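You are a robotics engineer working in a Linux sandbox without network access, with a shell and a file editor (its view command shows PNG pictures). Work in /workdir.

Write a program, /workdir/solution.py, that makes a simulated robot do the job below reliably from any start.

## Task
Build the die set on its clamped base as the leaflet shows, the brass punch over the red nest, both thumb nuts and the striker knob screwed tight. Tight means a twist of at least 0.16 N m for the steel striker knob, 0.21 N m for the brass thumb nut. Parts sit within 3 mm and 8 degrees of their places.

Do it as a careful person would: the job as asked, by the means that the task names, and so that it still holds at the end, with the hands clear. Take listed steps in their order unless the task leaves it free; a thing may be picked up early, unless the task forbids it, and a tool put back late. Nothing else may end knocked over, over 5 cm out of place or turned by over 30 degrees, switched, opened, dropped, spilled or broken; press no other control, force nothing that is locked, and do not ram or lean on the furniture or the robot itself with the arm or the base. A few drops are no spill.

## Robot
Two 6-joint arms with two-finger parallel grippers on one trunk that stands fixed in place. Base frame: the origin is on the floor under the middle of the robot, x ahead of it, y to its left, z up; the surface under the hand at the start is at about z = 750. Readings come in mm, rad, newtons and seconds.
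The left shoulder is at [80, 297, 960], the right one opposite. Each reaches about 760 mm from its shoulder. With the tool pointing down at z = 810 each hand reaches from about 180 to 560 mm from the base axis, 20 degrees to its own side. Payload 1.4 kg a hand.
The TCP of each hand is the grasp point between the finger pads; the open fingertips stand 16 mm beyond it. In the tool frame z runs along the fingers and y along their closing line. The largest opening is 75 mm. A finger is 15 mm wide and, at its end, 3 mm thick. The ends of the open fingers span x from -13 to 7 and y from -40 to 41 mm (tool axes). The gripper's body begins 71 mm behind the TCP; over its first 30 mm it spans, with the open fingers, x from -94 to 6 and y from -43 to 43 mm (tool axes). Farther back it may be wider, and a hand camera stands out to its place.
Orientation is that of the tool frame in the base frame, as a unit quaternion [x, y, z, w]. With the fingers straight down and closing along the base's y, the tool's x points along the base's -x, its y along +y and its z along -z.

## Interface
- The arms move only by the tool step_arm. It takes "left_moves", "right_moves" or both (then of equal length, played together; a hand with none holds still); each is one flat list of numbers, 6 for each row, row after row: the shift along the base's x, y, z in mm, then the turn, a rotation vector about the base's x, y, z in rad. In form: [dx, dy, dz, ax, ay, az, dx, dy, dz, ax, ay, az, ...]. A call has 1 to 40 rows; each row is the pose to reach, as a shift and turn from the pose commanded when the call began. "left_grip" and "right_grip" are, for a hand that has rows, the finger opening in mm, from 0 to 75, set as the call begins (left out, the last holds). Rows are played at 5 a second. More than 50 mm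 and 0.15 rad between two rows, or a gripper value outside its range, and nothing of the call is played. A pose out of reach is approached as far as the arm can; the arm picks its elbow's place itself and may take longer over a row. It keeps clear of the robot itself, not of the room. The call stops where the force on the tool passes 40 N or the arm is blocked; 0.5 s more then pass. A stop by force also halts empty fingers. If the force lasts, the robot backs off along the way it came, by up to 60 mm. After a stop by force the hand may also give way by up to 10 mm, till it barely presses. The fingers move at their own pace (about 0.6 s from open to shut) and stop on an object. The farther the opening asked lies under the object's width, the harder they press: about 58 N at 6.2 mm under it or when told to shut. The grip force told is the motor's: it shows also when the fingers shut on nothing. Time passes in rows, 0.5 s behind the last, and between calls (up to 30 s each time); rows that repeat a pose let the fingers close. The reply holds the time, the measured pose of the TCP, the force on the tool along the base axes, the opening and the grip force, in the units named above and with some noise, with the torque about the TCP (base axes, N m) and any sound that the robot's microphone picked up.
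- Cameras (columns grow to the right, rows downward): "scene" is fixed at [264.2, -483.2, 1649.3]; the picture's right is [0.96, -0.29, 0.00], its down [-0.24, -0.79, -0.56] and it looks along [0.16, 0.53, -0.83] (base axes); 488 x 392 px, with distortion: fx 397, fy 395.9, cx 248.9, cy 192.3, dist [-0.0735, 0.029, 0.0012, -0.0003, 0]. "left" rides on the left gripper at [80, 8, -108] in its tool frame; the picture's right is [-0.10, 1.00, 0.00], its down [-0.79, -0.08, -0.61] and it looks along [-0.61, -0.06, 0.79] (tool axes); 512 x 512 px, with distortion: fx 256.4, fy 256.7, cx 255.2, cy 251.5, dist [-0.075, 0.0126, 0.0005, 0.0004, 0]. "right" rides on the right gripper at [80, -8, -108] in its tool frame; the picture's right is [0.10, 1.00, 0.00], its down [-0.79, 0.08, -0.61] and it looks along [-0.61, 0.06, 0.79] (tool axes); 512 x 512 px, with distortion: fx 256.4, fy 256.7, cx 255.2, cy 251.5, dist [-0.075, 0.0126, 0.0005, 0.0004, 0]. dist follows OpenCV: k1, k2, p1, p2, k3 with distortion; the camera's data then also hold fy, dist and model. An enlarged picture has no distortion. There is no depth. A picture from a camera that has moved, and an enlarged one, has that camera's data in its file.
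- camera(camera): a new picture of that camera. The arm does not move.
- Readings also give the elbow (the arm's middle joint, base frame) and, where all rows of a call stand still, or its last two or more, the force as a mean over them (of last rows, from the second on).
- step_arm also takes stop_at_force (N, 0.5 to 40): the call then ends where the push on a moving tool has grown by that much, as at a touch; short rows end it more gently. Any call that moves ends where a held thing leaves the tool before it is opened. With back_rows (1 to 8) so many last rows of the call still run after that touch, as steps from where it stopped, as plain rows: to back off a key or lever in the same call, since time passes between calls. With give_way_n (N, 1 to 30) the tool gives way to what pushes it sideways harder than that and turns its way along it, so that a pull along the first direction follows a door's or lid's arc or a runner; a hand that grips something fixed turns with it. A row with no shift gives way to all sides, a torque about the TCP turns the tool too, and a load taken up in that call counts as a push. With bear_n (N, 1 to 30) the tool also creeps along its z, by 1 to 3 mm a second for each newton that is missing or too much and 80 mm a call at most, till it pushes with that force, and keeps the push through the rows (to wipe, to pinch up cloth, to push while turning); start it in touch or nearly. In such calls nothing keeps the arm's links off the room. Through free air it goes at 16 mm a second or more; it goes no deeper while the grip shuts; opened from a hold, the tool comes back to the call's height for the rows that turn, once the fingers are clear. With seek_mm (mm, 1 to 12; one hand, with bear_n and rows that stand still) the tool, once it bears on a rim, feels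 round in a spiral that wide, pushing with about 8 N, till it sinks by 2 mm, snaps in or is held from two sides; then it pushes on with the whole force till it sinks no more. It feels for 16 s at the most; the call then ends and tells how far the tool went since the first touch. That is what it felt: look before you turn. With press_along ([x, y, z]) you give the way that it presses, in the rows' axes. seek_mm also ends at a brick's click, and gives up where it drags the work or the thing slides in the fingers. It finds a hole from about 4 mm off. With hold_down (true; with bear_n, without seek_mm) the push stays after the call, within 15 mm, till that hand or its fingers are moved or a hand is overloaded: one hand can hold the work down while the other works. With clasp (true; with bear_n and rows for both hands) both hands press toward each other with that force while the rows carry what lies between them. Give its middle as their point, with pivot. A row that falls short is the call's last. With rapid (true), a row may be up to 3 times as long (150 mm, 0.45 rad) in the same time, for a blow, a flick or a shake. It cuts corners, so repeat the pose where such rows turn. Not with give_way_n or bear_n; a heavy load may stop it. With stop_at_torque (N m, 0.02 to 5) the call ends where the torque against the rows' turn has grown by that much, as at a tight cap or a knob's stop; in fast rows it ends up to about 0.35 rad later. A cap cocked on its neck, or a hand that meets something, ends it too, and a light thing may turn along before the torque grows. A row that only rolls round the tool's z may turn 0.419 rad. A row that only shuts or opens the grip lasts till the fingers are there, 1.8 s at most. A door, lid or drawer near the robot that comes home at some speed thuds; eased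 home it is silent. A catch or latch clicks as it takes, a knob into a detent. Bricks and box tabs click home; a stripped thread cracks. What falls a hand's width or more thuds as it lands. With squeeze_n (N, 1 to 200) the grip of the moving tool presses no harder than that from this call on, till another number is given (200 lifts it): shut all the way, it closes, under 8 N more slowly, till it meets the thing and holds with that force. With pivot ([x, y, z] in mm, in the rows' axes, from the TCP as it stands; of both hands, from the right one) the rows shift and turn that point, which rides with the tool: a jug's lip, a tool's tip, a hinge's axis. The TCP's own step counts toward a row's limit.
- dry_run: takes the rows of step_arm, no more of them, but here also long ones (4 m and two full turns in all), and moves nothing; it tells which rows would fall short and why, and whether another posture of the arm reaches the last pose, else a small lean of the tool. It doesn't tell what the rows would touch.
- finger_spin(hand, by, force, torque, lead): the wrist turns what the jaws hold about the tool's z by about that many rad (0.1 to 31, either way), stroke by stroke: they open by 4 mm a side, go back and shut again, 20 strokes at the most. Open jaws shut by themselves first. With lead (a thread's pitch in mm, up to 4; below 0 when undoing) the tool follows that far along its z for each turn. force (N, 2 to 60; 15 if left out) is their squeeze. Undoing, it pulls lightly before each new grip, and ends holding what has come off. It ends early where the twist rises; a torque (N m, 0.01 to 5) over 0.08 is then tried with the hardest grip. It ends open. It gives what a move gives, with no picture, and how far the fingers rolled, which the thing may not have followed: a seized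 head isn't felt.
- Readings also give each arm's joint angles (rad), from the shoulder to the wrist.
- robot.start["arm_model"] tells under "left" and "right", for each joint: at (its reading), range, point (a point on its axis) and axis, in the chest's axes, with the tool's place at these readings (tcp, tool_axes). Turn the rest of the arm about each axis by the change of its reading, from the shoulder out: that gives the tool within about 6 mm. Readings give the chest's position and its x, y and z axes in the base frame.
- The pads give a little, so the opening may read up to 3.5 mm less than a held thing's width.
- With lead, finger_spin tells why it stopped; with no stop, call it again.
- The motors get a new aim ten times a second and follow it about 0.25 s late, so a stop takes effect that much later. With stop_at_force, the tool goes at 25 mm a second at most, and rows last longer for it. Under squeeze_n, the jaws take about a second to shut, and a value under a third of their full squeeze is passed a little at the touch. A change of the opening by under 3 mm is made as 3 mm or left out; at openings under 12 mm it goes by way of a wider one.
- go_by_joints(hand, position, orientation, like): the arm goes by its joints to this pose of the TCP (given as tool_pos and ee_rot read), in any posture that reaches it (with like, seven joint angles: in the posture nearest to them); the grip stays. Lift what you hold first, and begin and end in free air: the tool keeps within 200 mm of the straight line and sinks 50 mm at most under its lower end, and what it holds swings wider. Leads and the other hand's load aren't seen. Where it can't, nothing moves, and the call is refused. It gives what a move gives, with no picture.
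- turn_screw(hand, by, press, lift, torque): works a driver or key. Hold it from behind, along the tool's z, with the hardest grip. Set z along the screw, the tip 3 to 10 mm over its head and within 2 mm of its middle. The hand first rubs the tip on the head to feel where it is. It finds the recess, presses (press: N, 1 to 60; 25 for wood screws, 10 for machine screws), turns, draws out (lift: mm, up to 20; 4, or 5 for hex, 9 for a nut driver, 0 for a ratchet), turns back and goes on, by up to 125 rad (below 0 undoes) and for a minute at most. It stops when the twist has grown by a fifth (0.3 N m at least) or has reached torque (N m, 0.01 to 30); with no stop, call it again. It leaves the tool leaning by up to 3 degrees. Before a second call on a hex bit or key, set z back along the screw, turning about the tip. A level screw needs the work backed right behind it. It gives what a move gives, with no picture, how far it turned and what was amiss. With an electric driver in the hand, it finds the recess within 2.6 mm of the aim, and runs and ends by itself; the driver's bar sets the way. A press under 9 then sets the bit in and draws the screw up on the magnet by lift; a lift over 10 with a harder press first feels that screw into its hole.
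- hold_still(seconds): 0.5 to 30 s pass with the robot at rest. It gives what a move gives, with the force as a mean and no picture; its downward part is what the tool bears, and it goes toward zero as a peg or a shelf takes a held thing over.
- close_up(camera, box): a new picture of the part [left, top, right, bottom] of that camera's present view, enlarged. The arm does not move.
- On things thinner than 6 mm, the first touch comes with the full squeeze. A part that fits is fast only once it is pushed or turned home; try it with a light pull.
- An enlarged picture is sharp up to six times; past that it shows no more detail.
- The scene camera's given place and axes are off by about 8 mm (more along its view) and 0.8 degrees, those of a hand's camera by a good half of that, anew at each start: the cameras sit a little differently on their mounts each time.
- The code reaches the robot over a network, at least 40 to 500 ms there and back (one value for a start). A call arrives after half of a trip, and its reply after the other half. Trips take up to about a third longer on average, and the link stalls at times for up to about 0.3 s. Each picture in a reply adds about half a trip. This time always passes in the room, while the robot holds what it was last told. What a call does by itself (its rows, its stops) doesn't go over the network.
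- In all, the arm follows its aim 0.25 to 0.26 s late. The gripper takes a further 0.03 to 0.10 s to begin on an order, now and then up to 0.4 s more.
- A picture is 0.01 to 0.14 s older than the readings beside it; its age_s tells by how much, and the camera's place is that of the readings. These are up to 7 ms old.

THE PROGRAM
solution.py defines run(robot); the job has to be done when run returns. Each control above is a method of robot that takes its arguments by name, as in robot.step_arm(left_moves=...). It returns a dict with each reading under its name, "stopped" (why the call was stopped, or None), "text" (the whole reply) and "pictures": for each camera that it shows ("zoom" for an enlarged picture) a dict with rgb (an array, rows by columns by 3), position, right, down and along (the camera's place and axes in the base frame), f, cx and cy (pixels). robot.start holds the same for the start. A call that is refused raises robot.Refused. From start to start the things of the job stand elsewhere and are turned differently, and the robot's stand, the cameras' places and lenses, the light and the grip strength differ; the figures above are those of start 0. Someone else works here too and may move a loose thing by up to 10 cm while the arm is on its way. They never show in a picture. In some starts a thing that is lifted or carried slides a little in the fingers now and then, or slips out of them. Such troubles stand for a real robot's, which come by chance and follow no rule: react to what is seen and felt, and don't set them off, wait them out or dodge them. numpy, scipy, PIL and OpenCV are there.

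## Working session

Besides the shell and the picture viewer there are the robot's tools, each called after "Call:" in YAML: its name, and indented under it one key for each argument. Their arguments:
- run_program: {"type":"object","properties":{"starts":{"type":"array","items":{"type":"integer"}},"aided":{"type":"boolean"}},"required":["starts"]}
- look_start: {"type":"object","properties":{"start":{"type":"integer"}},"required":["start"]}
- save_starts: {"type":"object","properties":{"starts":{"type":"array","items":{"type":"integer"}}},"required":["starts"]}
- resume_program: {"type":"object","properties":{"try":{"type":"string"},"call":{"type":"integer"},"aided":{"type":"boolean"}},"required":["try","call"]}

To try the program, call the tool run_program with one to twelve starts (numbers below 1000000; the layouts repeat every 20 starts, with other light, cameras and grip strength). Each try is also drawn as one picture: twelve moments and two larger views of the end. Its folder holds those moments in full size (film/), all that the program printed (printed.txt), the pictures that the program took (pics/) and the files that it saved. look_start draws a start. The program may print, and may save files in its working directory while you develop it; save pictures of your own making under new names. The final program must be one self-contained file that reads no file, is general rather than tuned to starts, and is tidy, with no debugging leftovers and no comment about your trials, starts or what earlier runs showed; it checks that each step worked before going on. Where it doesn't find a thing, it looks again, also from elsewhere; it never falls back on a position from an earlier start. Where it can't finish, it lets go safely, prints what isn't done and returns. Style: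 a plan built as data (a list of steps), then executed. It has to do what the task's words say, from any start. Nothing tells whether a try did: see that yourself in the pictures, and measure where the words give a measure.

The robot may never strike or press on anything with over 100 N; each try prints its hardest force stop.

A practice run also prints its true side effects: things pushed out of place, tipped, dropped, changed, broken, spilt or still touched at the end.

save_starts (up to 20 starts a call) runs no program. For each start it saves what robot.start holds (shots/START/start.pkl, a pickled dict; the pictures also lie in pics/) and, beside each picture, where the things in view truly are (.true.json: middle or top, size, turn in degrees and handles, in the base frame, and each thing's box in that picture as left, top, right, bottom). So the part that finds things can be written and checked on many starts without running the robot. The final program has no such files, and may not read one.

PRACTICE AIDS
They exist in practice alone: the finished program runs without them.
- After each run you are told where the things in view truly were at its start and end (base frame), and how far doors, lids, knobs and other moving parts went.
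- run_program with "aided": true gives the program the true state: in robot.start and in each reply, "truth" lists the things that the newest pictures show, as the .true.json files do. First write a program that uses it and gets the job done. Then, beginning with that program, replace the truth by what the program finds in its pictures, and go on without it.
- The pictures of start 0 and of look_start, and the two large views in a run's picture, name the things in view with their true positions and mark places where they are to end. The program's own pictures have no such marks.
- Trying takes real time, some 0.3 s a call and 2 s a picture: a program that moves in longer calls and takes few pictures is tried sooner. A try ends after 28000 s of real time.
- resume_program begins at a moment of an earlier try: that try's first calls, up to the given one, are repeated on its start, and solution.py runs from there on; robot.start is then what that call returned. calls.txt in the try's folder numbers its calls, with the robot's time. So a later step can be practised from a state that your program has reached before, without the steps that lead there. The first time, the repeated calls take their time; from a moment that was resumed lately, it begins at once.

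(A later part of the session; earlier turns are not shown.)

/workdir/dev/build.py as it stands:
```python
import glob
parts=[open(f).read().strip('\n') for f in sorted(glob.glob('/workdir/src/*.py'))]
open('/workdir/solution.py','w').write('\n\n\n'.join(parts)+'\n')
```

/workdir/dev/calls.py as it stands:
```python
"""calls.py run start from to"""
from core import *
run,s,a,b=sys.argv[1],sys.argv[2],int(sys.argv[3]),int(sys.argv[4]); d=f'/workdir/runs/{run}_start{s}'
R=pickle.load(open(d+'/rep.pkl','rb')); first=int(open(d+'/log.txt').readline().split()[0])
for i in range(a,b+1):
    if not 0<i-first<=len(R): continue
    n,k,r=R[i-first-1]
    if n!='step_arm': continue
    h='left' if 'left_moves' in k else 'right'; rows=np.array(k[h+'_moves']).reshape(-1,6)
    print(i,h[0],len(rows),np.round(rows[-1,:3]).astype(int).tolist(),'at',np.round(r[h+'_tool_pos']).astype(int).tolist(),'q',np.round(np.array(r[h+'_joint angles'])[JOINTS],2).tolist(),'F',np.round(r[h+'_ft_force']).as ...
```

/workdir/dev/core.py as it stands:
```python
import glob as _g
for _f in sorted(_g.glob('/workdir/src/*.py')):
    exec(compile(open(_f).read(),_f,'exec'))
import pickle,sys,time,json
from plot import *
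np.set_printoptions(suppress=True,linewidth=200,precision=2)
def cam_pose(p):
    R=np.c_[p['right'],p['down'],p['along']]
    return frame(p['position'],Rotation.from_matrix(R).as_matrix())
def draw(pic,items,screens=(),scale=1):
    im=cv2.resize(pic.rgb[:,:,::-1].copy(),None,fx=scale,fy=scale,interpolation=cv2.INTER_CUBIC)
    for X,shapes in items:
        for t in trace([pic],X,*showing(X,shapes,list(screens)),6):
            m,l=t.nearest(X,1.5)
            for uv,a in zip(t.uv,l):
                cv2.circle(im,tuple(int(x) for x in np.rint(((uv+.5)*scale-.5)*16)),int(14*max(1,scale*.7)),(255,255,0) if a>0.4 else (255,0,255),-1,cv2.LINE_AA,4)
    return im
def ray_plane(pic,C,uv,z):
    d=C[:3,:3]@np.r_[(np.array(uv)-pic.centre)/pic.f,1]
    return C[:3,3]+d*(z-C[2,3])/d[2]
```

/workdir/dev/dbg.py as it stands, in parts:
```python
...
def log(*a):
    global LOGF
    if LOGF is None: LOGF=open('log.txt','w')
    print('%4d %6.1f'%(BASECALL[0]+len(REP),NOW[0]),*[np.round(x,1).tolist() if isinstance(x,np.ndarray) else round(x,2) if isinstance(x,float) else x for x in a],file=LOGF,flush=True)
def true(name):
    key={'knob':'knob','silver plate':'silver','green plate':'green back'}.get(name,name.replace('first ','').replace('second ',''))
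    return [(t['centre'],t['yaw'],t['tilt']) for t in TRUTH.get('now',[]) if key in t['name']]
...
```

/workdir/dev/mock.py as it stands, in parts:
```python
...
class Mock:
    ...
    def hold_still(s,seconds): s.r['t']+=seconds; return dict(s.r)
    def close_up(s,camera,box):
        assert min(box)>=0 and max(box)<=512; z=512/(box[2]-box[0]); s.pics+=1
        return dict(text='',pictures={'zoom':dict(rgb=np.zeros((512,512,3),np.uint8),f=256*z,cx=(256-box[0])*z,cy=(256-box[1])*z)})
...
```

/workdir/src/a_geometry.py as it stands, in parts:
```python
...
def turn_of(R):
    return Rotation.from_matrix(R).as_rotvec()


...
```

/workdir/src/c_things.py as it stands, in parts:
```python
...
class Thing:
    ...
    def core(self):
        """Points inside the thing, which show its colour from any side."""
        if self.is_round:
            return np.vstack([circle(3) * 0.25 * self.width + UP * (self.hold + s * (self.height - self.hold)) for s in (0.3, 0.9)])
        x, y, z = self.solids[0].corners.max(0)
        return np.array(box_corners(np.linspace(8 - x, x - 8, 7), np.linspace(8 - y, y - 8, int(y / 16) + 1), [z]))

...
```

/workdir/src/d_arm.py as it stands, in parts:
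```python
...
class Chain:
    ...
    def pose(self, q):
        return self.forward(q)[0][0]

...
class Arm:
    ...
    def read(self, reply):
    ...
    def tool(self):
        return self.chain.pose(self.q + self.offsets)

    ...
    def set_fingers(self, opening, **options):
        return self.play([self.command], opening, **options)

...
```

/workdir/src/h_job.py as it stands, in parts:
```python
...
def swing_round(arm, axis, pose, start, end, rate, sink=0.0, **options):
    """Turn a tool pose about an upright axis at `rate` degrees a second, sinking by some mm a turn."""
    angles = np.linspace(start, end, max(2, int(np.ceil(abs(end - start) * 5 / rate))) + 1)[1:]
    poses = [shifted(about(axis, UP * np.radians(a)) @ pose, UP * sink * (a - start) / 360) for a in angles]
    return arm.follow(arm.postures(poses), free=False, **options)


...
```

```bash
cd /workdir && grep -E "stroke|STEP 1[357]" runs/028_start0/log.txt | sed -e 's/\[\(\[[^]]*\]\)/\1/' | cut -c1-200 | awk '/STEP/{print;next}{a[++n]=$0; print}' | grep -E "STEP|False|h 0" | cut -c1-210; grep -n "knob" runs/028_start0/calls.txt | head -3; tail -c 1500 runs/028_start0/printed.txt; ls runs/028_start0
```

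```text
 580 1193.0 STEP 13 first thumb nut tight cpu 280
 643 1458.9   stroke l 50 -110 30 True head -109 tilt 19 bank 0 M 0.06 F [-9.4, 4.4, -0.3] w 29.1 h 0.85 [([413.0, 260.0, 766.0], -64.0, 0), ([484.0, 74.0, 876.0], 41.0, 0)]
 647 1474.3   stroke l 50 -110 30 False head -25 tilt 19 bank 0 M -0.09 F [7.3, -4.1, 3.5] w 28.7 h 0.3 [([413.0, 260.0, 766.0], -64.0, 0), ([484.0, 74.0, 876.0], -36.0, 0)]
 651 1481.5   stroke l 35 -110 10 False head 32 tilt 20 bank 0 M -0.16 F [-4.8, 4.0, -1.5] w 28.3 h 0.03 [([413.0, 260.0, 766.0], -64.0, 0), ([484.0, 74.0, 876.0], -39.0, 0)]
 655 1490.8   stroke l 20 -110 10 False head -5 tilt 20 bank 0 M -0.04 F [-2.2, 0.5, 0.1] w 28.3 h 0.03 [([413.0, 260.0, 766.0], -64.0, 0), ([484.0, 74.0, 876.0], -47.0, 0)]
 716 1613.3 STEP 15 second thumb nut tight cpu 316
 779 1875.8   stroke r 115 -55 30 False head -11 tilt 20 bank 0 M -0.35 F [5.0, 4.5, 2.4] w 28.6 h 0.44 [([484.0, -54.0, 876.0], -176.0, 0), ([484.0, 74.0, 876.0], -47.0, 0)]
 783 1884.7   stroke r 100 -55 10 False head 101 tilt 19 bank 0 M -0.14 F [-9.1, -4.5, -2.1] w 28.6 h 0.0 [([484.0, -54.0, 876.0], -177.0, 0), ([484.0, 74.0, 876.0], -47.0, 0)]
 787 1891.5   stroke r 85 -55 10 False head 72 tilt 19 bank 0 M 0.04 F [-2.4, -1.5, -0.7] w 28.3 h 0.01 [([484.0, -54.0, 876.0], 180.0, 0), ([484.0, 74.0, 876.0], -47.0, 0)]
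 849 2016.0 STEP 17 striker knob tight cpu 349
 916 2287.9   stroke r 110 -40 30 True head -39 tilt 35 bank 0 M 0.08 F [-6.4, -7.8, 0.2] w 26.6 h 0.77 [([484.0, 9.0, 874.0], -51.0, 0)]
 920 2299.3   stroke r 110 -40 30 False head 83 tilt 35 bank 0 M -0.22 F [-8.0, -4.3, -1.1] w 26.3 h 0.25 [([484.0, 9.0, 874.0], -77.0, 0)]
 924 2306.7   stroke r 95 -40 10 False head 80 tilt 35 bank 0 M -0.12 F [-8.1, -3.8, -3.7] w 26.0 h 0.16 [([484.0, 9.0, 874.0], -83.0, 0)]
 928 2313.0   stroke r 80 -40 10 False head 69 tilt 35 bank 0 M -0.09 F [-8.2, -3.5, -3.0] w 26.0 h 0.11 [([484.0, 9.0, 874.0], -91.0, 0)]
calls.txt
film
film.png
fits.pkl
log.txt
pics
printed.txt
raw
rep.pkl
solution.py
st
```

```bash
cd /workdir/dev && grep -l "stop_at_torque" *.py; ls e*.py; ls ../runs; cat e9.py | head -50
```

```text
dbg.py
e7.py
mock.py
safe1.py
t31.py
e1.py
e10.py
e2.py
e3.py
e4.py
e5.py
e6.py
e7.py
e8.py
e9.py
ed.py
ex.py
002_start2
003_start0
004_start0
005_start0
005_start13
005_start5
005_start8
006_start0
007_start0
008_start0
009_start0
010_start0
011_start0
012_start0
013_start0
014_start0
015_start0
016_start0
017_start21
017_start23
017_start26
017_start28
017_start29
017_start30
017_start31
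017_start32
017_start35
017_start37
018_start40
018_start43
018_start52
018_start55
019_start55
020_start55
021_start55
022_start61
022_start62
022_start64
022_start65
022_start66
022_start67
022_start68
022_start69
022_start70
022_start71
022_start73
022_start74
023_start103
023_start119
024_start0
025_start0
025_start2
025_start5
025_start8
026_start21
026_start23
026_start26
026_start28
026_start29
026_start30
027_start21
027_start26
027_start28
027_start30
027_start31
028_start0
028_start21
028_start30
028_start31
029_start21
030_start31
import dbg,core
from core import *
from dbg import log
def seek_test(name,seat,offsets,force=10,after=None):
    def skill(job):
        part=job.scene[name]; arm=core.fetch(job,part,seat); way=core.approach(job,arm,seat); gate=seat.gates[0]; rb=arm.robot
        for off in offsets:
            arm.slide(way.goal(gate+6),30); way.look(gate); arm.slide(way.goal(gate+2,off),20)
            m0=way.miss(); t0=dbg.NOW[0]
            r=rb.step_arm(**{arm.side+'_moves':[0]*12},bear_n=force,seek_mm=4,press_along=[0,0,-1]); arm.read(r)
            log('SEEK',off,'from',m0,'to',way.miss(),'F',arm.force,'dt',r['t']-t0,dbg.true(name))
            m1=way.miss(); arm.command=arm.chain.pose(arm.q); arm.way=np.zeros(6); arm.unsure=.8
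            way.look(gate)
            arm.play([shifted(arm.command,UP*(gate+6-m1[2]))]*2); log('  raw up',way.miss()-np.r_[m1[:2],gate+6])
        if after: after(job)
    return Step('seek '+name,skill,())
def run(robot):
    P=core.PLAN; again=lambda i: (lambda job: P[i].skill(job,*P[i].arguments))
    offs=[(0,0),(2.5,0),(0,2.5),(-2.5,0),(0,-2.5)]
    plan=P[:10]+[seek_test(*P[10].arguments,offs,after=again(10)),P[11],seek_test(*P[12].arguments,offs,after=again(12)),seek_test(*P[16].arguments,offs)]
    dbg.run(robot,resume=('018_start55',10),call=323,plan=plan)
```

```bash
cd /workdir/dev && cat e7.py; ls ../runs/01[2-6]_start0 | head -30; grep -h "STEP\|stroke\|TEST\|limit" ../runs/016_start0/log.txt | cut -c1-200 | tail -30
```

```text
from e5 import *
def run(robot):
    robot=dbg.Spy(robot)
    try:
        S,T=setup(robot); L,R=S.arms; base=T['base']; G=dbg.restore(S,'/workdir/runs/015_start0/state_s12.pkl')
        arm=L; nut=S['nut 1']; axis=nut.pose[:3,3]; T0=nut.pose@G
        def state(tag):
            robot.close_up(camera='left',box=[200,200,300,300]); r=robot.hold_still(seconds=.5)
            log(tag,'hand',yaw_of(arm.tool()),'M',arm.moment,np.array(r['left_moment']),'F',arm.force,'w',arm.width,true('nut')[0])
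        arm.set_fingers(0,squeeze_n=200); state('closed')
        swing_to(arm,T0,axis,165,0,0,0,free=False,stop_at_torque=0.25); state('stop')
        a=165+wrap(yaw_of(arm.tool())-yaw_of(about(axis,UP*np.radians(165))@T0))
        for k in range(16):
            swing_to(arm,T0,axis,a,a-4,0,0,free=False); a-=4; state('step')
        arm.set_fingers(40); state('open')
    finally: dbg.save()
../runs/012_start0:
calls.txt
film
film.png
fits
fits.pkl
log.txt
pics
printed.txt
raw
rep.pkl
solution.py
state_nuton.pkl
state_turned.pkl

../runs/013_start0:
calls.txt
film
film.png
fits
fits.pkl
log.txt
pics
printed.txt
raw
rep.pkl
solution.py
state_nuton.pkl
state_turned.pkl
```

```bash
cd /workdir && python3 dev/calls.py 028 0 912 930; cat > dev/e11.py <<'E'
import dbg,core
from core import *
from dbg import log
def curve(job):
    arm=job.arms[1]; part=job.scene['knob']; onto=job.scene['green plate']; rb=arm.robot
    axis=onto.pose[:3,3]; T0=arm.tool()
    def state(tag):
        rb.close_up(camera='right',box=[200,200,300,300]); r=rb.hold_still(seconds=.5)
        log(tag,'hand',float(np.degrees(turn_of(arm.tool()[:3,:3]@T0[:3,:3].T))[2]),'M',r['right_moment'],'F',arm.force,'w',arm.width,dbg.true('knob'))
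    arm.set_fingers(0,squeeze_n=SQUEEZE); state('closed'); a=0
    for k in range(28):
        core.swing_round(arm,axis,T0,a,a-4,10); a-=4; state('step')
    arm.set_fingers(40); state('open')
def run(robot): dbg.run(robot,resume=('028_start0',17),call=918,plan=core.PLAN[:17]+[Step('curve',curve,())])
E
cat > solution.py <<'E'
import os, sys
os.environ['OMP_NUM_THREADS']=os.environ['OPENBLAS_NUM_THREADS']='1'
sys.path.insert(0,'/workdir/dev')
import e11
def run(robot): e11.run(robot)
E
```

```text
912 r 26 [-12, 13, -1] at [476, 26, 893] q [0.78, 1.03, 0.66, 1.29, 2.17, 1.37] F [-7, -9, 0] w 26.6 
913 r 1 [0, 0, 0] at [478, 27, 894] q [0.77, 1.04, 0.64, 1.31, 2.17, 1.39] F [0, 0, 1] w 37.7 
914 r 31 [11, -11, 1] at [489, 15, 894] q [0.52, 1.01, 0.69, 1.26, 0.95, -1.42] F [-10, -4, 0] w 37.7 
915 r 1 [0, 0, 0] at [488, 15, 893] q [0.52, 1.02, 0.68, 1.27, 0.95, -1.43] F [-12, -4, 0] w 26.7 
916 r 26 [-11, 11, -1] at [477, 26, 894] q [0.78, 1.03, 0.65, 1.3, 2.17, 1.37] F [-6, -8, 0] w 26.6 
917 r 1 [0, 0, 0] at [478, 27, 893] q [0.78, 1.04, 0.65, 1.3, 2.17, 1.39] F [-7, -9, -2] w 37.7 
918 r 31 [11, -11, 1] at [490, 14, 894] q [0.52, 1.01, 0.69, 1.26, 0.95, -1.42] F [-10, -5, -2] w 37.7 
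919 r 1 [0, 0, 0] at [488, 15, 895] q [0.52, 1.02, 0.68, 1.28, 0.95, -1.43] F [-9, -4, 0] w 26.3 
920 r 26 [-11, 11, -1] at [485, 13, 898] q [0.54, 0.72, 1.23, 0.72, 1.08, -0.88] F [-8, -4, -1] w 26.3 stopped in row 6 (
921 r 1 [0, 0, 0] at [486, 14, 900] q [0.54, 0.72, 1.22, 0.73, 1.08, -0.89] F [-4, -2, 0] w 38.4 
922 r 3 [1, 0, -4] at [488, 14, 896] q [0.53, 0.83, 1.04, 0.94, 1.0, -1.12] F [-9, -5, -2] w 38.4 
923 r 1 [0, 0, 0] at [487, 13, 896] q [0.53, 0.83, 1.03, 0.94, 1.0, -1.12] F [-6, -2, -1] w 26.6 
924 r 40 [-9, 5, 2] at [484, 15, 898] q [0.55, 0.7, 1.28, 0.65, 1.1, -0.8] F [-8, -4, -4] w 26.0 stopped in row 10 
925 r 1 [0, 0, 0] at [485, 16, 899] q [0.55, 0.7, 1.28, 0.65, 1.1, -0.81] F [-7, -2, -2] w 37.9 
926 r 3 [3, -2, 1] at [486, 15, 901] q [0.55, 0.71, 1.25, 0.68, 1.1, -0.81] F [-4, -2, -2] w 37.9 
927 r 1 [0, 0, 0] at [485, 14, 901] q [0.55, 0.7, 1.25, 0.69, 1.1, -0.8] F [-2, -1, 0] w 26.0 
928 r 40 [-10, 7, -4] at [483, 16, 902] q [0.57, 0.64, 1.38, 0.53, 1.19, -0.61] F [-8, -4, -3] w 26.0 stopped in row 8 (
929 r 1 [0, 0, 0] at [483, 16, 902] q [0.57, 0.64, 1.38, 0.53, 1.19, -0.61] F [0, -1, 0] w 38.1 
930 r 6 [-3, 1, 0] at [477, 16, 898] q [0.65, 0.58, 1.51, 0.38, 1.56, -0.03] F [5, 5, 0] w 42.1 
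```

Call:
resume_program:
  try: "028_start0"
  call: 918
  aided: true

```text
start 0: the program ran to its end; ended at 2378 s after 92 calls; force stops 0; side effects: none; picture: runs/031_start0/film.png
truly, at the start (base frame, mm): silver punch plate middle [475.0, -261.0, 772.0], turned -61.0 degrees; green backing plate middle [550.0, -220.0, 771.0], turned -61.0 degrees; red nest middle [406.0, 131.0, 771.0], turned -64.0 degrees; yellow die spring middle [469.0, 287.0, 789.0], turned -64.0 degrees; bronze bush middle [517.0, 181.0, 774.0], turned -64.0 degrees; brass punch middle [619.0, -8.0, 775.0], turned -85.0 degrees; blue nest middle [358.0, 232.0, 771.0], turned -64.0 degrees; yellow die spring middle [494.0, 235.0, 789.0], turned -64.0 degrees; bronze bush middle [463.0, 156.0, 774.0], turned -64.0 degrees; black punch middle [610.0, 101.0, 775.0], turned -85.0 degrees; steel striker knob middle [614.0, 47.0, 789.0], turned -85.0 degrees; brass thumb nut middle [413.0, 260.0, 766.0], turned -64.0 degrees; brass thumb nut middle [438.0, 208.0, 766.0], turned -64.0 degrees; plate rest middle [515.0, -239.0, 758.0], turned -61.0 degrees; wooden peg board middle [436.0, 207.0, 763.0], turned -64.0 degrees; steel weight middle [460.0, 434.0, 759.0], turned -90.0 degrees
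truly, at the end (base frame, mm): silver punch plate middle [485.0, 9.0, 842.0], turned 90.0 degrees; green backing plate middle [484.0, 9.0, 863.0], turned 90.0 degrees; red nest middle [484.0, 33.0, 772.0], turned 0.0 degrees; yellow die spring middle [484.0, 74.0, 798.0], turned -175.0 degrees; bronze bush middle [484.0, -54.0, 843.0], turned -110.0 degrees; blue nest middle [484.0, -13.0, 772.0], turned -89.0 degrees; yellow die spring middle [484.0, -55.0, 798.0], turned -111.0 degrees; bronze bush middle [484.0, 74.0, 843.0], turned -107.0 degrees; black punch middle [484.0, -13.0, 839.0], turned -161.0 degrees; steel striker knob middle [484.0, 9.0, 874.0], turned -91.0 degrees; brass thumb nut middle [484.0, -54.0, 876.0], turned 180.0 degrees; brass thumb nut middle [484.0, 74.0, 876.0], turned -47.0 degrees; steel weight middle [460.0, 434.0, 759.0], turned -90.0 degrees; wooden peg board middle [436.0, 207.0, 763.0], turned -64.0 degrees; steel weight middle [460.0, 490.0, 759.0], turned -90.0 degrees; plate rest middle [515.0, -239.0, 758.0], turned -61.0 degrees
```

```bash
cd /workdir; cut -c1-170 runs/031_start0/log.txt | sed -e 's/\[484.0, 9.0, 874.0\]//'
```

```text
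 918 2295.7 STEP 17 curve cpu 2
 921 2298.2 closed hand 0.42 M [-0.05, -0.12, -0.08] F [-10.7, -3.7, -0.4] w 26.0 [(, -51.0, 0)]
 924 2300.7 step hand -3.41 M [0.14, -0.18, 0.08] F [6.1, 3.2, 2.3] w 26.0 [(, -55.0, 0)]
 927 2303.2 step hand -7.22 M [0.06, -0.2, 0.07] F [7.2, 3.3, 2.6] w 26.0 [(, -59.0, 0)]
 930 2305.8 step hand -11.44 M [0.07, -0.1, 0.07] F [6.8, 3.2, 2.9] w 26.0 [(, -63.0, 0)]
 933 2308.2 step hand -15.28 M [0.1, -0.15, 0.15] F [7.6, 2.9, 1.2] w 26.0 [(, -67.0, 0)]
 936 2310.8 step hand -19.16 M [0.07, -0.06, 0.19] F [7.8, 3.1, 1.1] w 26.0 [(, -71.0, 0)]
 939 2313.3 step hand -23.17 M [0.07, 0.01, 0.23] F [7.2, 3.0, 1.8] w 26.0 [(, -75.0, 0)]
 942 2315.7 step hand -27.09 M [0.08, 0.06, 0.23] F [7.0, 3.3, 1.4] w 26.0 [(, -79.0, 0)]
 945 2318.2 step hand -30.67 M [0.11, 0.0, 0.32] F [6.3, 2.5, 1.5] w 26.0 [(, -82.0, 0)]
 948 2320.7 step hand -34.36 M [0.07, -0.04, 0.39] F [7.3, 3.5, 1.7] w 26.0 [(, -86.0, 0)]
 951 2323.3 step hand -38.27 M [0.08, 0.0, 0.41] F [6.7, 2.7, 1.1] w 26.0 [(, -90.0, 0)]
 954 2325.8 step hand -41.07 M [0.03, 0.2, 0.74] F [7.6, 2.7, 1.5] w 26.0 [(, -91.0, 0)]
 957 2328.3 step hand -45.12 M [0.0, 0.19, 0.66] F [7.8, 2.3, 0.6] w 26.5 [(, -91.0, 0)]
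 960 2330.8 step hand -49.71 M [0.02, 0.08, 0.56] F [3.4, 0.8, 0.1] w 26.7 [(, -91.0, 0)]
 963 2333.2 step hand -54.18 M [0.06, 0.19, 0.45] F [7.0, 4.3, -0.1] w 26.7 [(, -91.0, 0)]
 966 2335.7 step hand -58.6 M [0.07, -0.01, 0.29] F [-0.5, -2.0, 0.2] w 26.6 [(, -91.0, 0)]
 969 2338.4 step hand -63.56 M [-0.01, 0.1, 0.16] F [6.5, 3.8, 0.4] w 26.3 [(, -91.0, 0)]
 972 2340.9 step hand -66.8 M [-0.03, 0.08, 0.28] F [6.8, 4.0, 0.3] w 26.0 [(, -91.0, 0)]
 975 2343.4 step hand -69.01 M [0.03, 0.15, 0.61] F [8.4, 2.7, 0.9] w 26.0 [(, -91.0, 0)]
 978 2345.9 step hand -72.33 M [0.07, 0.21, 0.82] F [5.7, 3.1, 1.7] w 26.3 [(, -91.0, 0)]
 981 2348.4 step hand -77.07 M [0.09, 0.04, 0.6] F [-6.2, -5.4, 0.0] w 26.5 [(, -91.0, 0)]
 984 2350.9 step hand -81.73 M [0.06, 0.04, 0.51] F [-3.0, -4.5, -0.4] w 26.7 [(, -91.0, 0)]
 987 2353.4 step hand -86.4 M [0.13, 0.05, 0.39] F [-4.9, -5.4, 0.6] w 26.7 [(, -91.0, 0)]
 990 2355.9 step hand -90.88 M [-0.01, -0.07, 0.24] F [-5.0, -5.1, 0.3] w 26.5 [(, -91.0, 0)]
 993 2358.6 step hand -95.36 M [-0.01, 0.05, 0.2] F [-5.8, -5.6, -0.4] w 26.0 [(, -91.0, 0)]
 996 2361.1 step hand -98.38 M [0.13, 0.2, 0.44] F [3.0, 1.8, 4.2] w 26.0 [(, -91.0, 0)]
 999 2363.6 step hand -101.0 M [0.16, 0.01, 0.8] F [-2.2, -5.9, 1.2] w 26.2 [(, -91.0, 0)]
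1002 2366.1 step hand -105.03 M [0.11, 0.08, 0.66] F [-4.8, -8.3, -0.4] w 26.5 [(, -91.0, 0)]
1005 2368.8 step hand -109.71 M [0.01, 0.12, 0.54] F [-1.2, -2.6, 0.6] w 26.7 [(, -91.0, 0)]
1008 2371.0 open hand -111.89 M [0.0, 0.0, 0.07] F [-0.1, 0.4, 1.6] w 39.8 [(, -91.0, 0)]
1008 2371.0 STEP 18 hands clear cpu 3
1010 2377.9 PRINT The die set is built.
```

```bash
cd /workdir && python3 dev/build.py && cat src/a_geometry.py && python3 - <<'E'
import ast,re,collections
s=open('/workdir/solution.py').read(); t=ast.parse(s)
names=collections.Counter(re.findall(r'[A-Za-z_]\w*',s))
for n in ast.walk(t):
    if isinstance(n,(ast.FunctionDef,ast.ClassDef)) and names[n.name]<2: print('unused',n.name)
    if isinstance(n,ast.Name) and isinstance(n.ctx,ast.Store) and names[n.id]<2: print('unused var',n.id,n.lineno)
    if isinstance(n,ast.Attribute) and isinstance(n.ctx,ast.Store) and names[n.attr]<2: print('unused attr',n.attr,n.lineno)
    if isinstance(n,ast.alias) and names[(n.asname or n.name)]<2: print('unused import',n.name)
    if isinstance(n,ast.FunctionDef):
        used={m.id for m in ast.walk(n) if isinstance(m,ast.Name) and isinstance(m.ctx,ast.Load)}
        for a in n.args.args:
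            if a.arg not in used and a.arg!='self': print('unused arg',n.name,a.arg)
        for m in ast.walk(n):
            if isinstance(m,ast.Name) and isinstance(m.ctx,ast.Store) and m.id not in used and m.id!='_': print('unused local',n.name,m.id)
L=s.split('\n'); print(len(L),'lines; >120:',sum(len(l)>120 for l in L),'>130:',sum(len(l)>130 for l in L),max(map(len,L)))
E
```

```text
"""Builds the die set on its clamped base.

The hand cameras find each thing by fitting its edges. A Kalman filter keeps the things' poses
together with the arms' joint offsets. The job is the list PLAN at the end of the file.
"""
import functools
import itertools
from collections import namedtuple

import cv2
import numpy as np
from scipy.spatial import ConvexHull
from scipy.spatial.transform import Rotation

# ---------------------------------------------------------------- frames

UP = np.array([0.0, 0.0, 1.0])
norm = np.linalg.norm


def unit(v):
    return np.asarray(v, float) / max(norm(v), 1e-9)


def turn(vector):
    return Rotation.from_rotvec(np.asarray(vector, float)).as_matrix()


def turn_of(R):
    return Rotation.from_matrix(R).as_rotvec()


def frame(p=(0, 0, 0), R=None):
    T = np.eye(4)
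    T[:3, 3] = p
    if R is not None:
        T[:3, :3] = R
    return T


def flat(x, y, z, yaw=0.0):
    """An upright frame; yaw in degrees."""
    return frame((x, y, z), turn(UP * np.radians(yaw)))


def inv(T):
    return frame(-T[:3, :3].T @ T[:3, 3], T[:3, :3].T)


def apply(T, P):
    return np.asarray(P, float) @ T[:3, :3].T + T[:3, 3]


def about(point, vector):
    """The motion that turns by a rotation vector about a point."""
    R = turn(vector)
    return frame(point - R @ point, R)


def shifted(T, d):
    return frame(T[:3, 3] + d, T[:3, :3])


def between(A, B, s):
    w = turn_of(B[:3, :3] @ A[:3, :3].T)
    return frame(A[:3, 3] + s * (B[:3, 3] - A[:3, 3]), turn(s * w) @ A[:3, :3])


def gap(A, B):
    """Distance in mm and angle in degrees between two frames."""
    return norm(A[:3, 3] - B[:3, 3]), np.degrees(norm(turn_of(A[:3, :3] @ B[:3, :3].T)))


def yaw_of(T):
    return np.degrees(np.arctan2(T[1, 0], T[0, 0]))


def lean_of(T):
    return np.degrees(np.arccos(np.clip(T[2, 2], -1, 1)))


def wrap(degrees, period=360.0):
    return (degrees + period / 2) % period - period / 2


def swing(a, b):
    """The least rotation vector that takes direction a to direction b."""
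    c = np.cross(a, b)
    return unit(c) * np.arctan2(norm(c), np.dot(a, b))


def tool_axes(heading, tilt, bank=0.0):
    """Tool pointing down, its camera looking toward `heading`, the fingers tilted that way."""
    return Rotation.from_euler("ZXY", [heading, bank, -tilt], degrees=True).as_matrix() @ np.diag([-1.0, 1, -1])


def carry(T):
    """The matrix that takes twists from a frame to its parent."""
    R = T[:3, :3]
    return np.block([[R, np.cross(T[:3, 3], R.T).T], [np.zeros((3, 3)), R]])


def screws(twists):
    """The motions that twists (rows: shift, then turn) lead to."""
    v, w = np.atleast_2d(twists)[:, :3], np.atleast_2d(twists)[:, 3:]
    angle = np.maximum(norm(w, axis=1, keepdims=True), 1e-4)
    across = np.cross(w, v)
    T = np.tile(np.eye(4), (len(v), 1, 1))
    T[:, :3, :3] = turn(w)
    T[:, :3, 3] = v + across * (1 - np.cos(angle)) / angle ** 2 + np.cross(w, across) * (angle - np.sin(angle)) / angle ** 3
    return T


def moved(X, twist):
    return screws(twist)[0] @ X


def twist_of(T):
    w = turn_of(T[:3, :3])
    return np.r_[np.linalg.solve(screws(np.c_[np.eye(3), [w, w, w]])[:, :3, 3].T, T[:3, 3]), w]


def modes(T, shift, angle):
    """Doubt about a frame: twists (columns) for shifts in mm and turns in degrees along its axes."""
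    return carry(T) * np.r_[np.broadcast_to(shift, 3), np.radians(np.broadcast_to(angle, 3))]


# ---------------------------------------------------------------- shapes


class Solid:
    """A convex body given by its corners."""

    def __init__(self, corners):
        self.corners = np.asarray(corners, float)
        planes = ConvexHull(self.corners).equations
        self.planes = planes[np.unique(planes.round(4), axis=0, return_index=True)[1]]
        self.half = np.ptp(self.corners, axis=0) / 2
        self.middle = self.corners.min(0) + self.half
        self.radius = norm(self.corners - self.middle, axis=1).max()

    def distance(self, P):
        return (P @ self.planes[:, :3].T + self.planes[:, 3]).max(1)

    def skin(self, step):
        """Points all over the surface, about `step` apart."""
        spans = [np.linspace(a, b, int((b - a) / step) + 2) for a, b in zip(self.corners.min(0), self.corners.max(0))]
        grid = np.stack(np.meshgrid(*spans), -1).reshape(-1, 3)
        heights = grid @ self.planes[:, :3].T + self.planes[:, 3]
        height = heights.max(1)
        return (grid - height[:, None] * self.planes[heights.argmax(1), :3])[np.abs(height) < step / 2]

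    def hides(self, eye, P, margin):
        """Which points lie behind the body, grown by `margin`, as seen from `eye`."""
        start = self.planes[:, :3] @ eye + self.planes[:, 3] - margin
        rate = (P - eye) @ self.planes[:, :3].T
        t = -start / np.where(np.abs(rate) < 1e-9, 1e-9, rate)
        enter = np.where(rate < 0, t, 0).max(1)
        leave = np.where(rate < 0, 1, t).min(1)
        return np.maximum(enter, 0) < np.minimum(leave, 1)


def box_corners(xs, ys, zs):
    return list(itertools.product(xs, ys, zs))


def circle(n):
    a = (np.arange(n) + 0.5) * 2 * np.pi / n
    return np.c_[np.cos(a), np.sin(a), np.zeros(n)]


class Shape:
    """Something with edges to find in a picture, and solids that hide others or stand in the way."""
    solids = ()

    def edges(self, eye):
        """Points on the edges, the edges' directions there, and which of them show from `eye`."""
        return np.zeros((0, 3)), np.zeros((0, 3)), np.zeros(0, bool)


class Obstacle(Shape):
    def __init__(self, corners):
        self.solids = [Solid(corners)]


class Ring(Shape):
    """A level circle, the rim of a hole or of a painted dot, on a face that looks up (1) or down (-1)."""

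    def __init__(self, x, y, z, r, facing=1):
        out = circle(int(np.clip(2.5 * r, 16, 32)))
        self.points, self.along, self.z, self.facing = out * r + (x, y, z), np.cross(UP, out), z, facing

    def edges(self, eye):
        return self.points, self.along, np.full(len(self.points), self.facing * (eye[2] - self.z) > 0)


class Block(Shape):
    """A box; its lowest edges, which lie in shadow when it stands on something, count only if `foot`."""

    def __init__(self, xs, ys, zs, step=5.0, foot=True):
        self.solids = [Solid(box_corners(xs, ys, zs))]
        span, eye3, rows = np.array([xs, ys, zs], float), np.eye(3), []
        for a, i, j in itertools.product(range(3), (0, 1), (0, 1)):
            b, c = (a + 1) % 3, (a + 2) % 3
            if not foot and ((b == 2 and i == 0) or (c == 2 and j == 0)):
                continue
            n = max(2, round((span[a, 1] - span[a, 0]) / step))
            for s in (np.arange(n) + 1) / (n + 1):
                p = eye3[a] * (span[a, 0] + s * np.ptp(span[a])) + eye3[b] * span[b, i] + eye3[c] * span[c, j]
                rows.append([p, eye3[a], eye3[b] * (2 * i - 1), eye3[c] * (2 * j - 1)])
        self.points, self.along, self.face_a, self.face_b = np.array(rows).transpose(1, 0, 2)

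    def edges(self, eye):
        view = eye - self.points
        view /= norm(view, axis=1)[:, None]
        a, b = (view * self.face_a).sum(1), (view * self.face_b).sum(1)
        grazing = (np.minimum(a, b) > 0) & (np.minimum(a, b) < 0.12)
        return self.points, self.along, (np.maximum(a, b) > 0.05) & ~grazing


class Lathe(Shape):
    """An upright turned part. `profile` is (radius, z) from the bottom up; its outline counts as
    edges, and so do the circles at the profile points listed in `creases`."""

    def __init__(self, profile, creases=(), x=0.0, y=0.0, step=2.0):
        self.profile, self.creases, self.step = np.array(profile, float), creases, step
        self.origin = np.array([x, y, 0.0])
        d = np.diff(self.profile, axis=0)
        self.normals = np.vstack([(0, -1), np.c_[d[:, 1], -d[:, 0]] / norm(d, axis=1)[:, None], (0, 1)])
        runs = np.split(self.profile, 1 + np.flatnonzero(np.abs(d[:, 1]) < 1e-6))
        self.solids = [Solid(np.vstack([circle(16) * r + UP * z for r, z in run]) + self.origin) for run in runs]

    def edges(self, eye):
        eye = eye - self.origin
        points, along, shows = [], [], []
        for i, (r, z) in enumerate(self.profile):
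            out = circle(int(np.clip(2 * np.pi * r / self.step, 16, 40)))
            P = out * r + UP * z
            below, above = (((eye - P) * (out * n[0] + UP * n[1])).sum(1) > 0 for n in self.normals[i:i + 2])
            points.append(P)
            along.append(np.cross(UP, out))
            shows.append((below != above) | (below & above & (i in self.creases)))
        for (r0, z0), (r1, z1), (nr, nz) in zip(self.profile, self.profile[1:], self.normals[1:]):
            n = int((z1 - z0) / self.step + 0.25)
            if n == 0:
                continue
            cosine = (r0 - nz * (eye[2] - z0) / nr) / max(np.hypot(*eye[:2]), 1e-6)
            for side in (-1, 1):
                a = np.arctan2(eye[1], eye[0]) + side * np.arccos(np.clip(cosine, -1, 1))
                out = np.array([np.cos(a), np.sin(a), 0])
                A, B = out * r0 + UP * z0, out * r1 + UP * z1
                points.append(A + np.outer((np.arange(n) + 0.5) / n, B - A))
                along.append(np.tile(unit(B - A), (n, 1)))
                shows.append(np.full(n, abs(cosine) < 1))
        return np.vstack(points) + self.origin, np.vstack(along), np.concatenate(shows)


class Lines(Shape):
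    """Straight edges that always show."""

    def __init__(self, segments, step=2.0):
        points, along = [], []
        for A, B in np.array(segments, float):
            n = max(2, round(norm(B - A) / step))
            points.append(A + np.outer((np.arange(n) + 0.5) / n, B - A))
            along.append(np.tile(unit(B - A), (n, 1)))
        self.points, self.along = np.vstack(points), np.vstack(along)

    def edges(self, eye):
        return self.points, self.along, np.ones(len(self.points), bool)


class Placed(Shape):
    """Shapes that sit at a pose on something else."""

    def __init__(self, pose, shapes):
        self.pose, self.shapes = pose, shapes

    def edges(self, eye):
        points, along, shows = edges_of(self.shapes, apply(inv(self.pose), eye))
        return apply(self.pose, points), along @ self.pose[:3, :3].T, shows


def edges_of(shapes, eye):
    return [np.concatenate(x) for x in zip(*(s.edges(eye) for s in shapes))]


def hidden(P, screens):
    """Which points (camera frame) lie behind screens, each a (pose, shapes, margin)."""
    out = np.zeros(len(P), bool)
    for X, shapes, margin in screens:
        out |= hidden(P, [(X @ s.pose, s.shapes, margin) for s in shapes if isinstance(s, Placed)])
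        back = inv(X)
        eye, Q = back[:3, 3], apply(back, P)
        rays = (Q - eye) / norm(Q - eye, axis=1)[:, None]
        for solid in (s for shape in shapes for s in shape.solids):
            near = ~out & (norm(np.cross(rays, solid.middle - eye), axis=1) < solid.radius + 3)
            if near.any():
                out[near] = solid.hides(eye, Q[near], margin)
    return out
unused arg edges eye
unused arg edges eye
unused var POCKET_DEPTH 526
unused attr moment 805
1864 lines; >120: 24 >130: 3 134
```

```bash
cd /workdir && awk 'length>120{print FILENAME":"FNR": "$0}' src/*.py; grep -n "moment" dev/dbg.py dev/mock.py | cut -c1-120
```

```text
src/a_geometry.py:110:     T[:, :3, 3] = v + across * (1 - np.cos(angle)) / angle ** 2 + np.cross(w, across) * (angle - np.sin(angle)) / angle ** 3
src/b_vision.py:152:     pixels = (picture.project(np.array([apply(M, Q) for M in screws(0.1 * doubt.T)])) - picture.project(Q)).reshape(6, -1) * 10
src/b_vision.py:185:     tries = [polish(trace(pictures, moved(X, doubt @ u), P, along, 12), X, doubt, u, (4, 3, 2, 2, 1.5, 1.5)) for u in starts]
src/c_things.py:29:             return np.vstack([circle(3) * 0.25 * self.width + UP * (self.hold + s * (self.height - self.hold)) for s in (0.3, 0.9)])
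src/c_things.py:112:     places = [(make_nest("red nest", "red"), board, (56, -60, 9)), (make_nest("blue nest", "blue"), board, (-56, -60, 9)),
src/c_things.py:116:               (make_punch("brass punch", "gold"), block, (55, 0, 6)), (make_punch("black punch", "black"), block, (-55, 0, 6)),
src/c_things.py:128:     return parts + [(thing.colour, thing.core(), own), (thing.colour, thing.halo(), -0.7 * own), ("table", thing.halo(), 0.5 * own)]
src/c_things.py:156: CAMERA_SHAPES = [Obstacle(apply(frame((80, 0, -108), turn((0, -0.66, 0))), box_corners((-16, 16), (-25, 25), (-30, 2)))),
src/c_things.py:185:     edges = [((2.68, 3.98, 12), (2.74, 7.69, -9)), ((2.95, 10.49, -16), (2.88, 19.76, -38)), ((4.3, 0.7, 16), (4.3, 2, 16))]
src/d_arm.py:15:         self.at, self.limits, points, axes = (np.array(model[k], float)[JOINTS] for k in ("at", "range", "point", "axis"))
src/d_arm.py:111:         """How far tool poses are from the joints' limits; none if hand or wrist come near the other hand's resting place."""
src/e_scene.py:35:     return len(inside) > 0 and share(inside, part.colour) > share(around, part.colour) + 0.3 and share(around, "blue") < 0.5
src/e_scene.py:177:         mask[v, u] = (norm(P, axis=1) < 520) & ~hidden(P, alike + [(inv(arm.mount), hand_shapes(round(arm.width)), 4.0)])
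src/e_scene.py:184:             if 0.15 < area / (part.width * part.height * (view.f / place[2]) ** 2) < 3.5 and apply(camera, place)[0] < FARTHEST:
src/e_scene.py:193:             doubt = np.c_[in_sight(apply(X, part.middle), (4, 4, 10), 0), modes(X @ frame(part.middle), 0, (angle, angle, 0))]
src/e_scene.py:201:         known = any(norm(apply(t.pose, t.middle) - apply(pose, part.middle)) < 12 for t in self.standing([part]) if t.is_round)
src/e_scene.py:207:         corners = [apply(arm.tool() @ arm.grip if t is arm.held else t.pose, t.corners) for t in [thing] + self.riders(thing)]
src/h_job.py:100:             if warmth(arm, picture, apply(warm.pose, warm.core())) < warmth(arm, picture, apply(cold.pose, cold.core())):
src/h_job.py:133:         seen = [face(arm, apply(base.pose, UP * 50), aside, 265) and job.scene.look(arm, base) for aside in (-50, 0, 50)]
src/h_job.py:203:             options.append((here.max() - 0.2 * skew - 0.05 * abs(bank) - 4 * abs(share - 0.5), arm, grips[here.argmax()]))
src/h_job.py:256:     poses = np.array([frame(MEETING, R) for R in Rotation.random(6000, random_state=0).as_matrix() if R[:, 2] @ taker.outward > 0.35])
src/h_job.py:262:         free = np.min([clearance(frame(MEETING + UP * up) @ grips, part.width + 12, skin, 1.0) for up in (0, 15, 45, 90)], axis=0)
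src/h_job.py:266:                 options.append((there + 1.5 * min(free[i], 7) + 14 * min(both.max(), 0.4), poses[both.argmax()], grips[i]))
src/h_job.py:316:         return self.onto.pose @ frame(UP * up + self.aside + self.trim) @ self.seat @ flat(0, 0, 0, yaw) @ inv(self.arm.grip)
dev/dbg.py:64:wrap_fn(core,'swing_round',lambda r,arm,axis,pose,a,b,rate,*x,**k: 'stop_at_torque' in k and log('  stroke
dev/dbg.py:91:KEEP=('offsets','band','way','command','unsure','mount','grip','q','width','force','moment','white','knows
```

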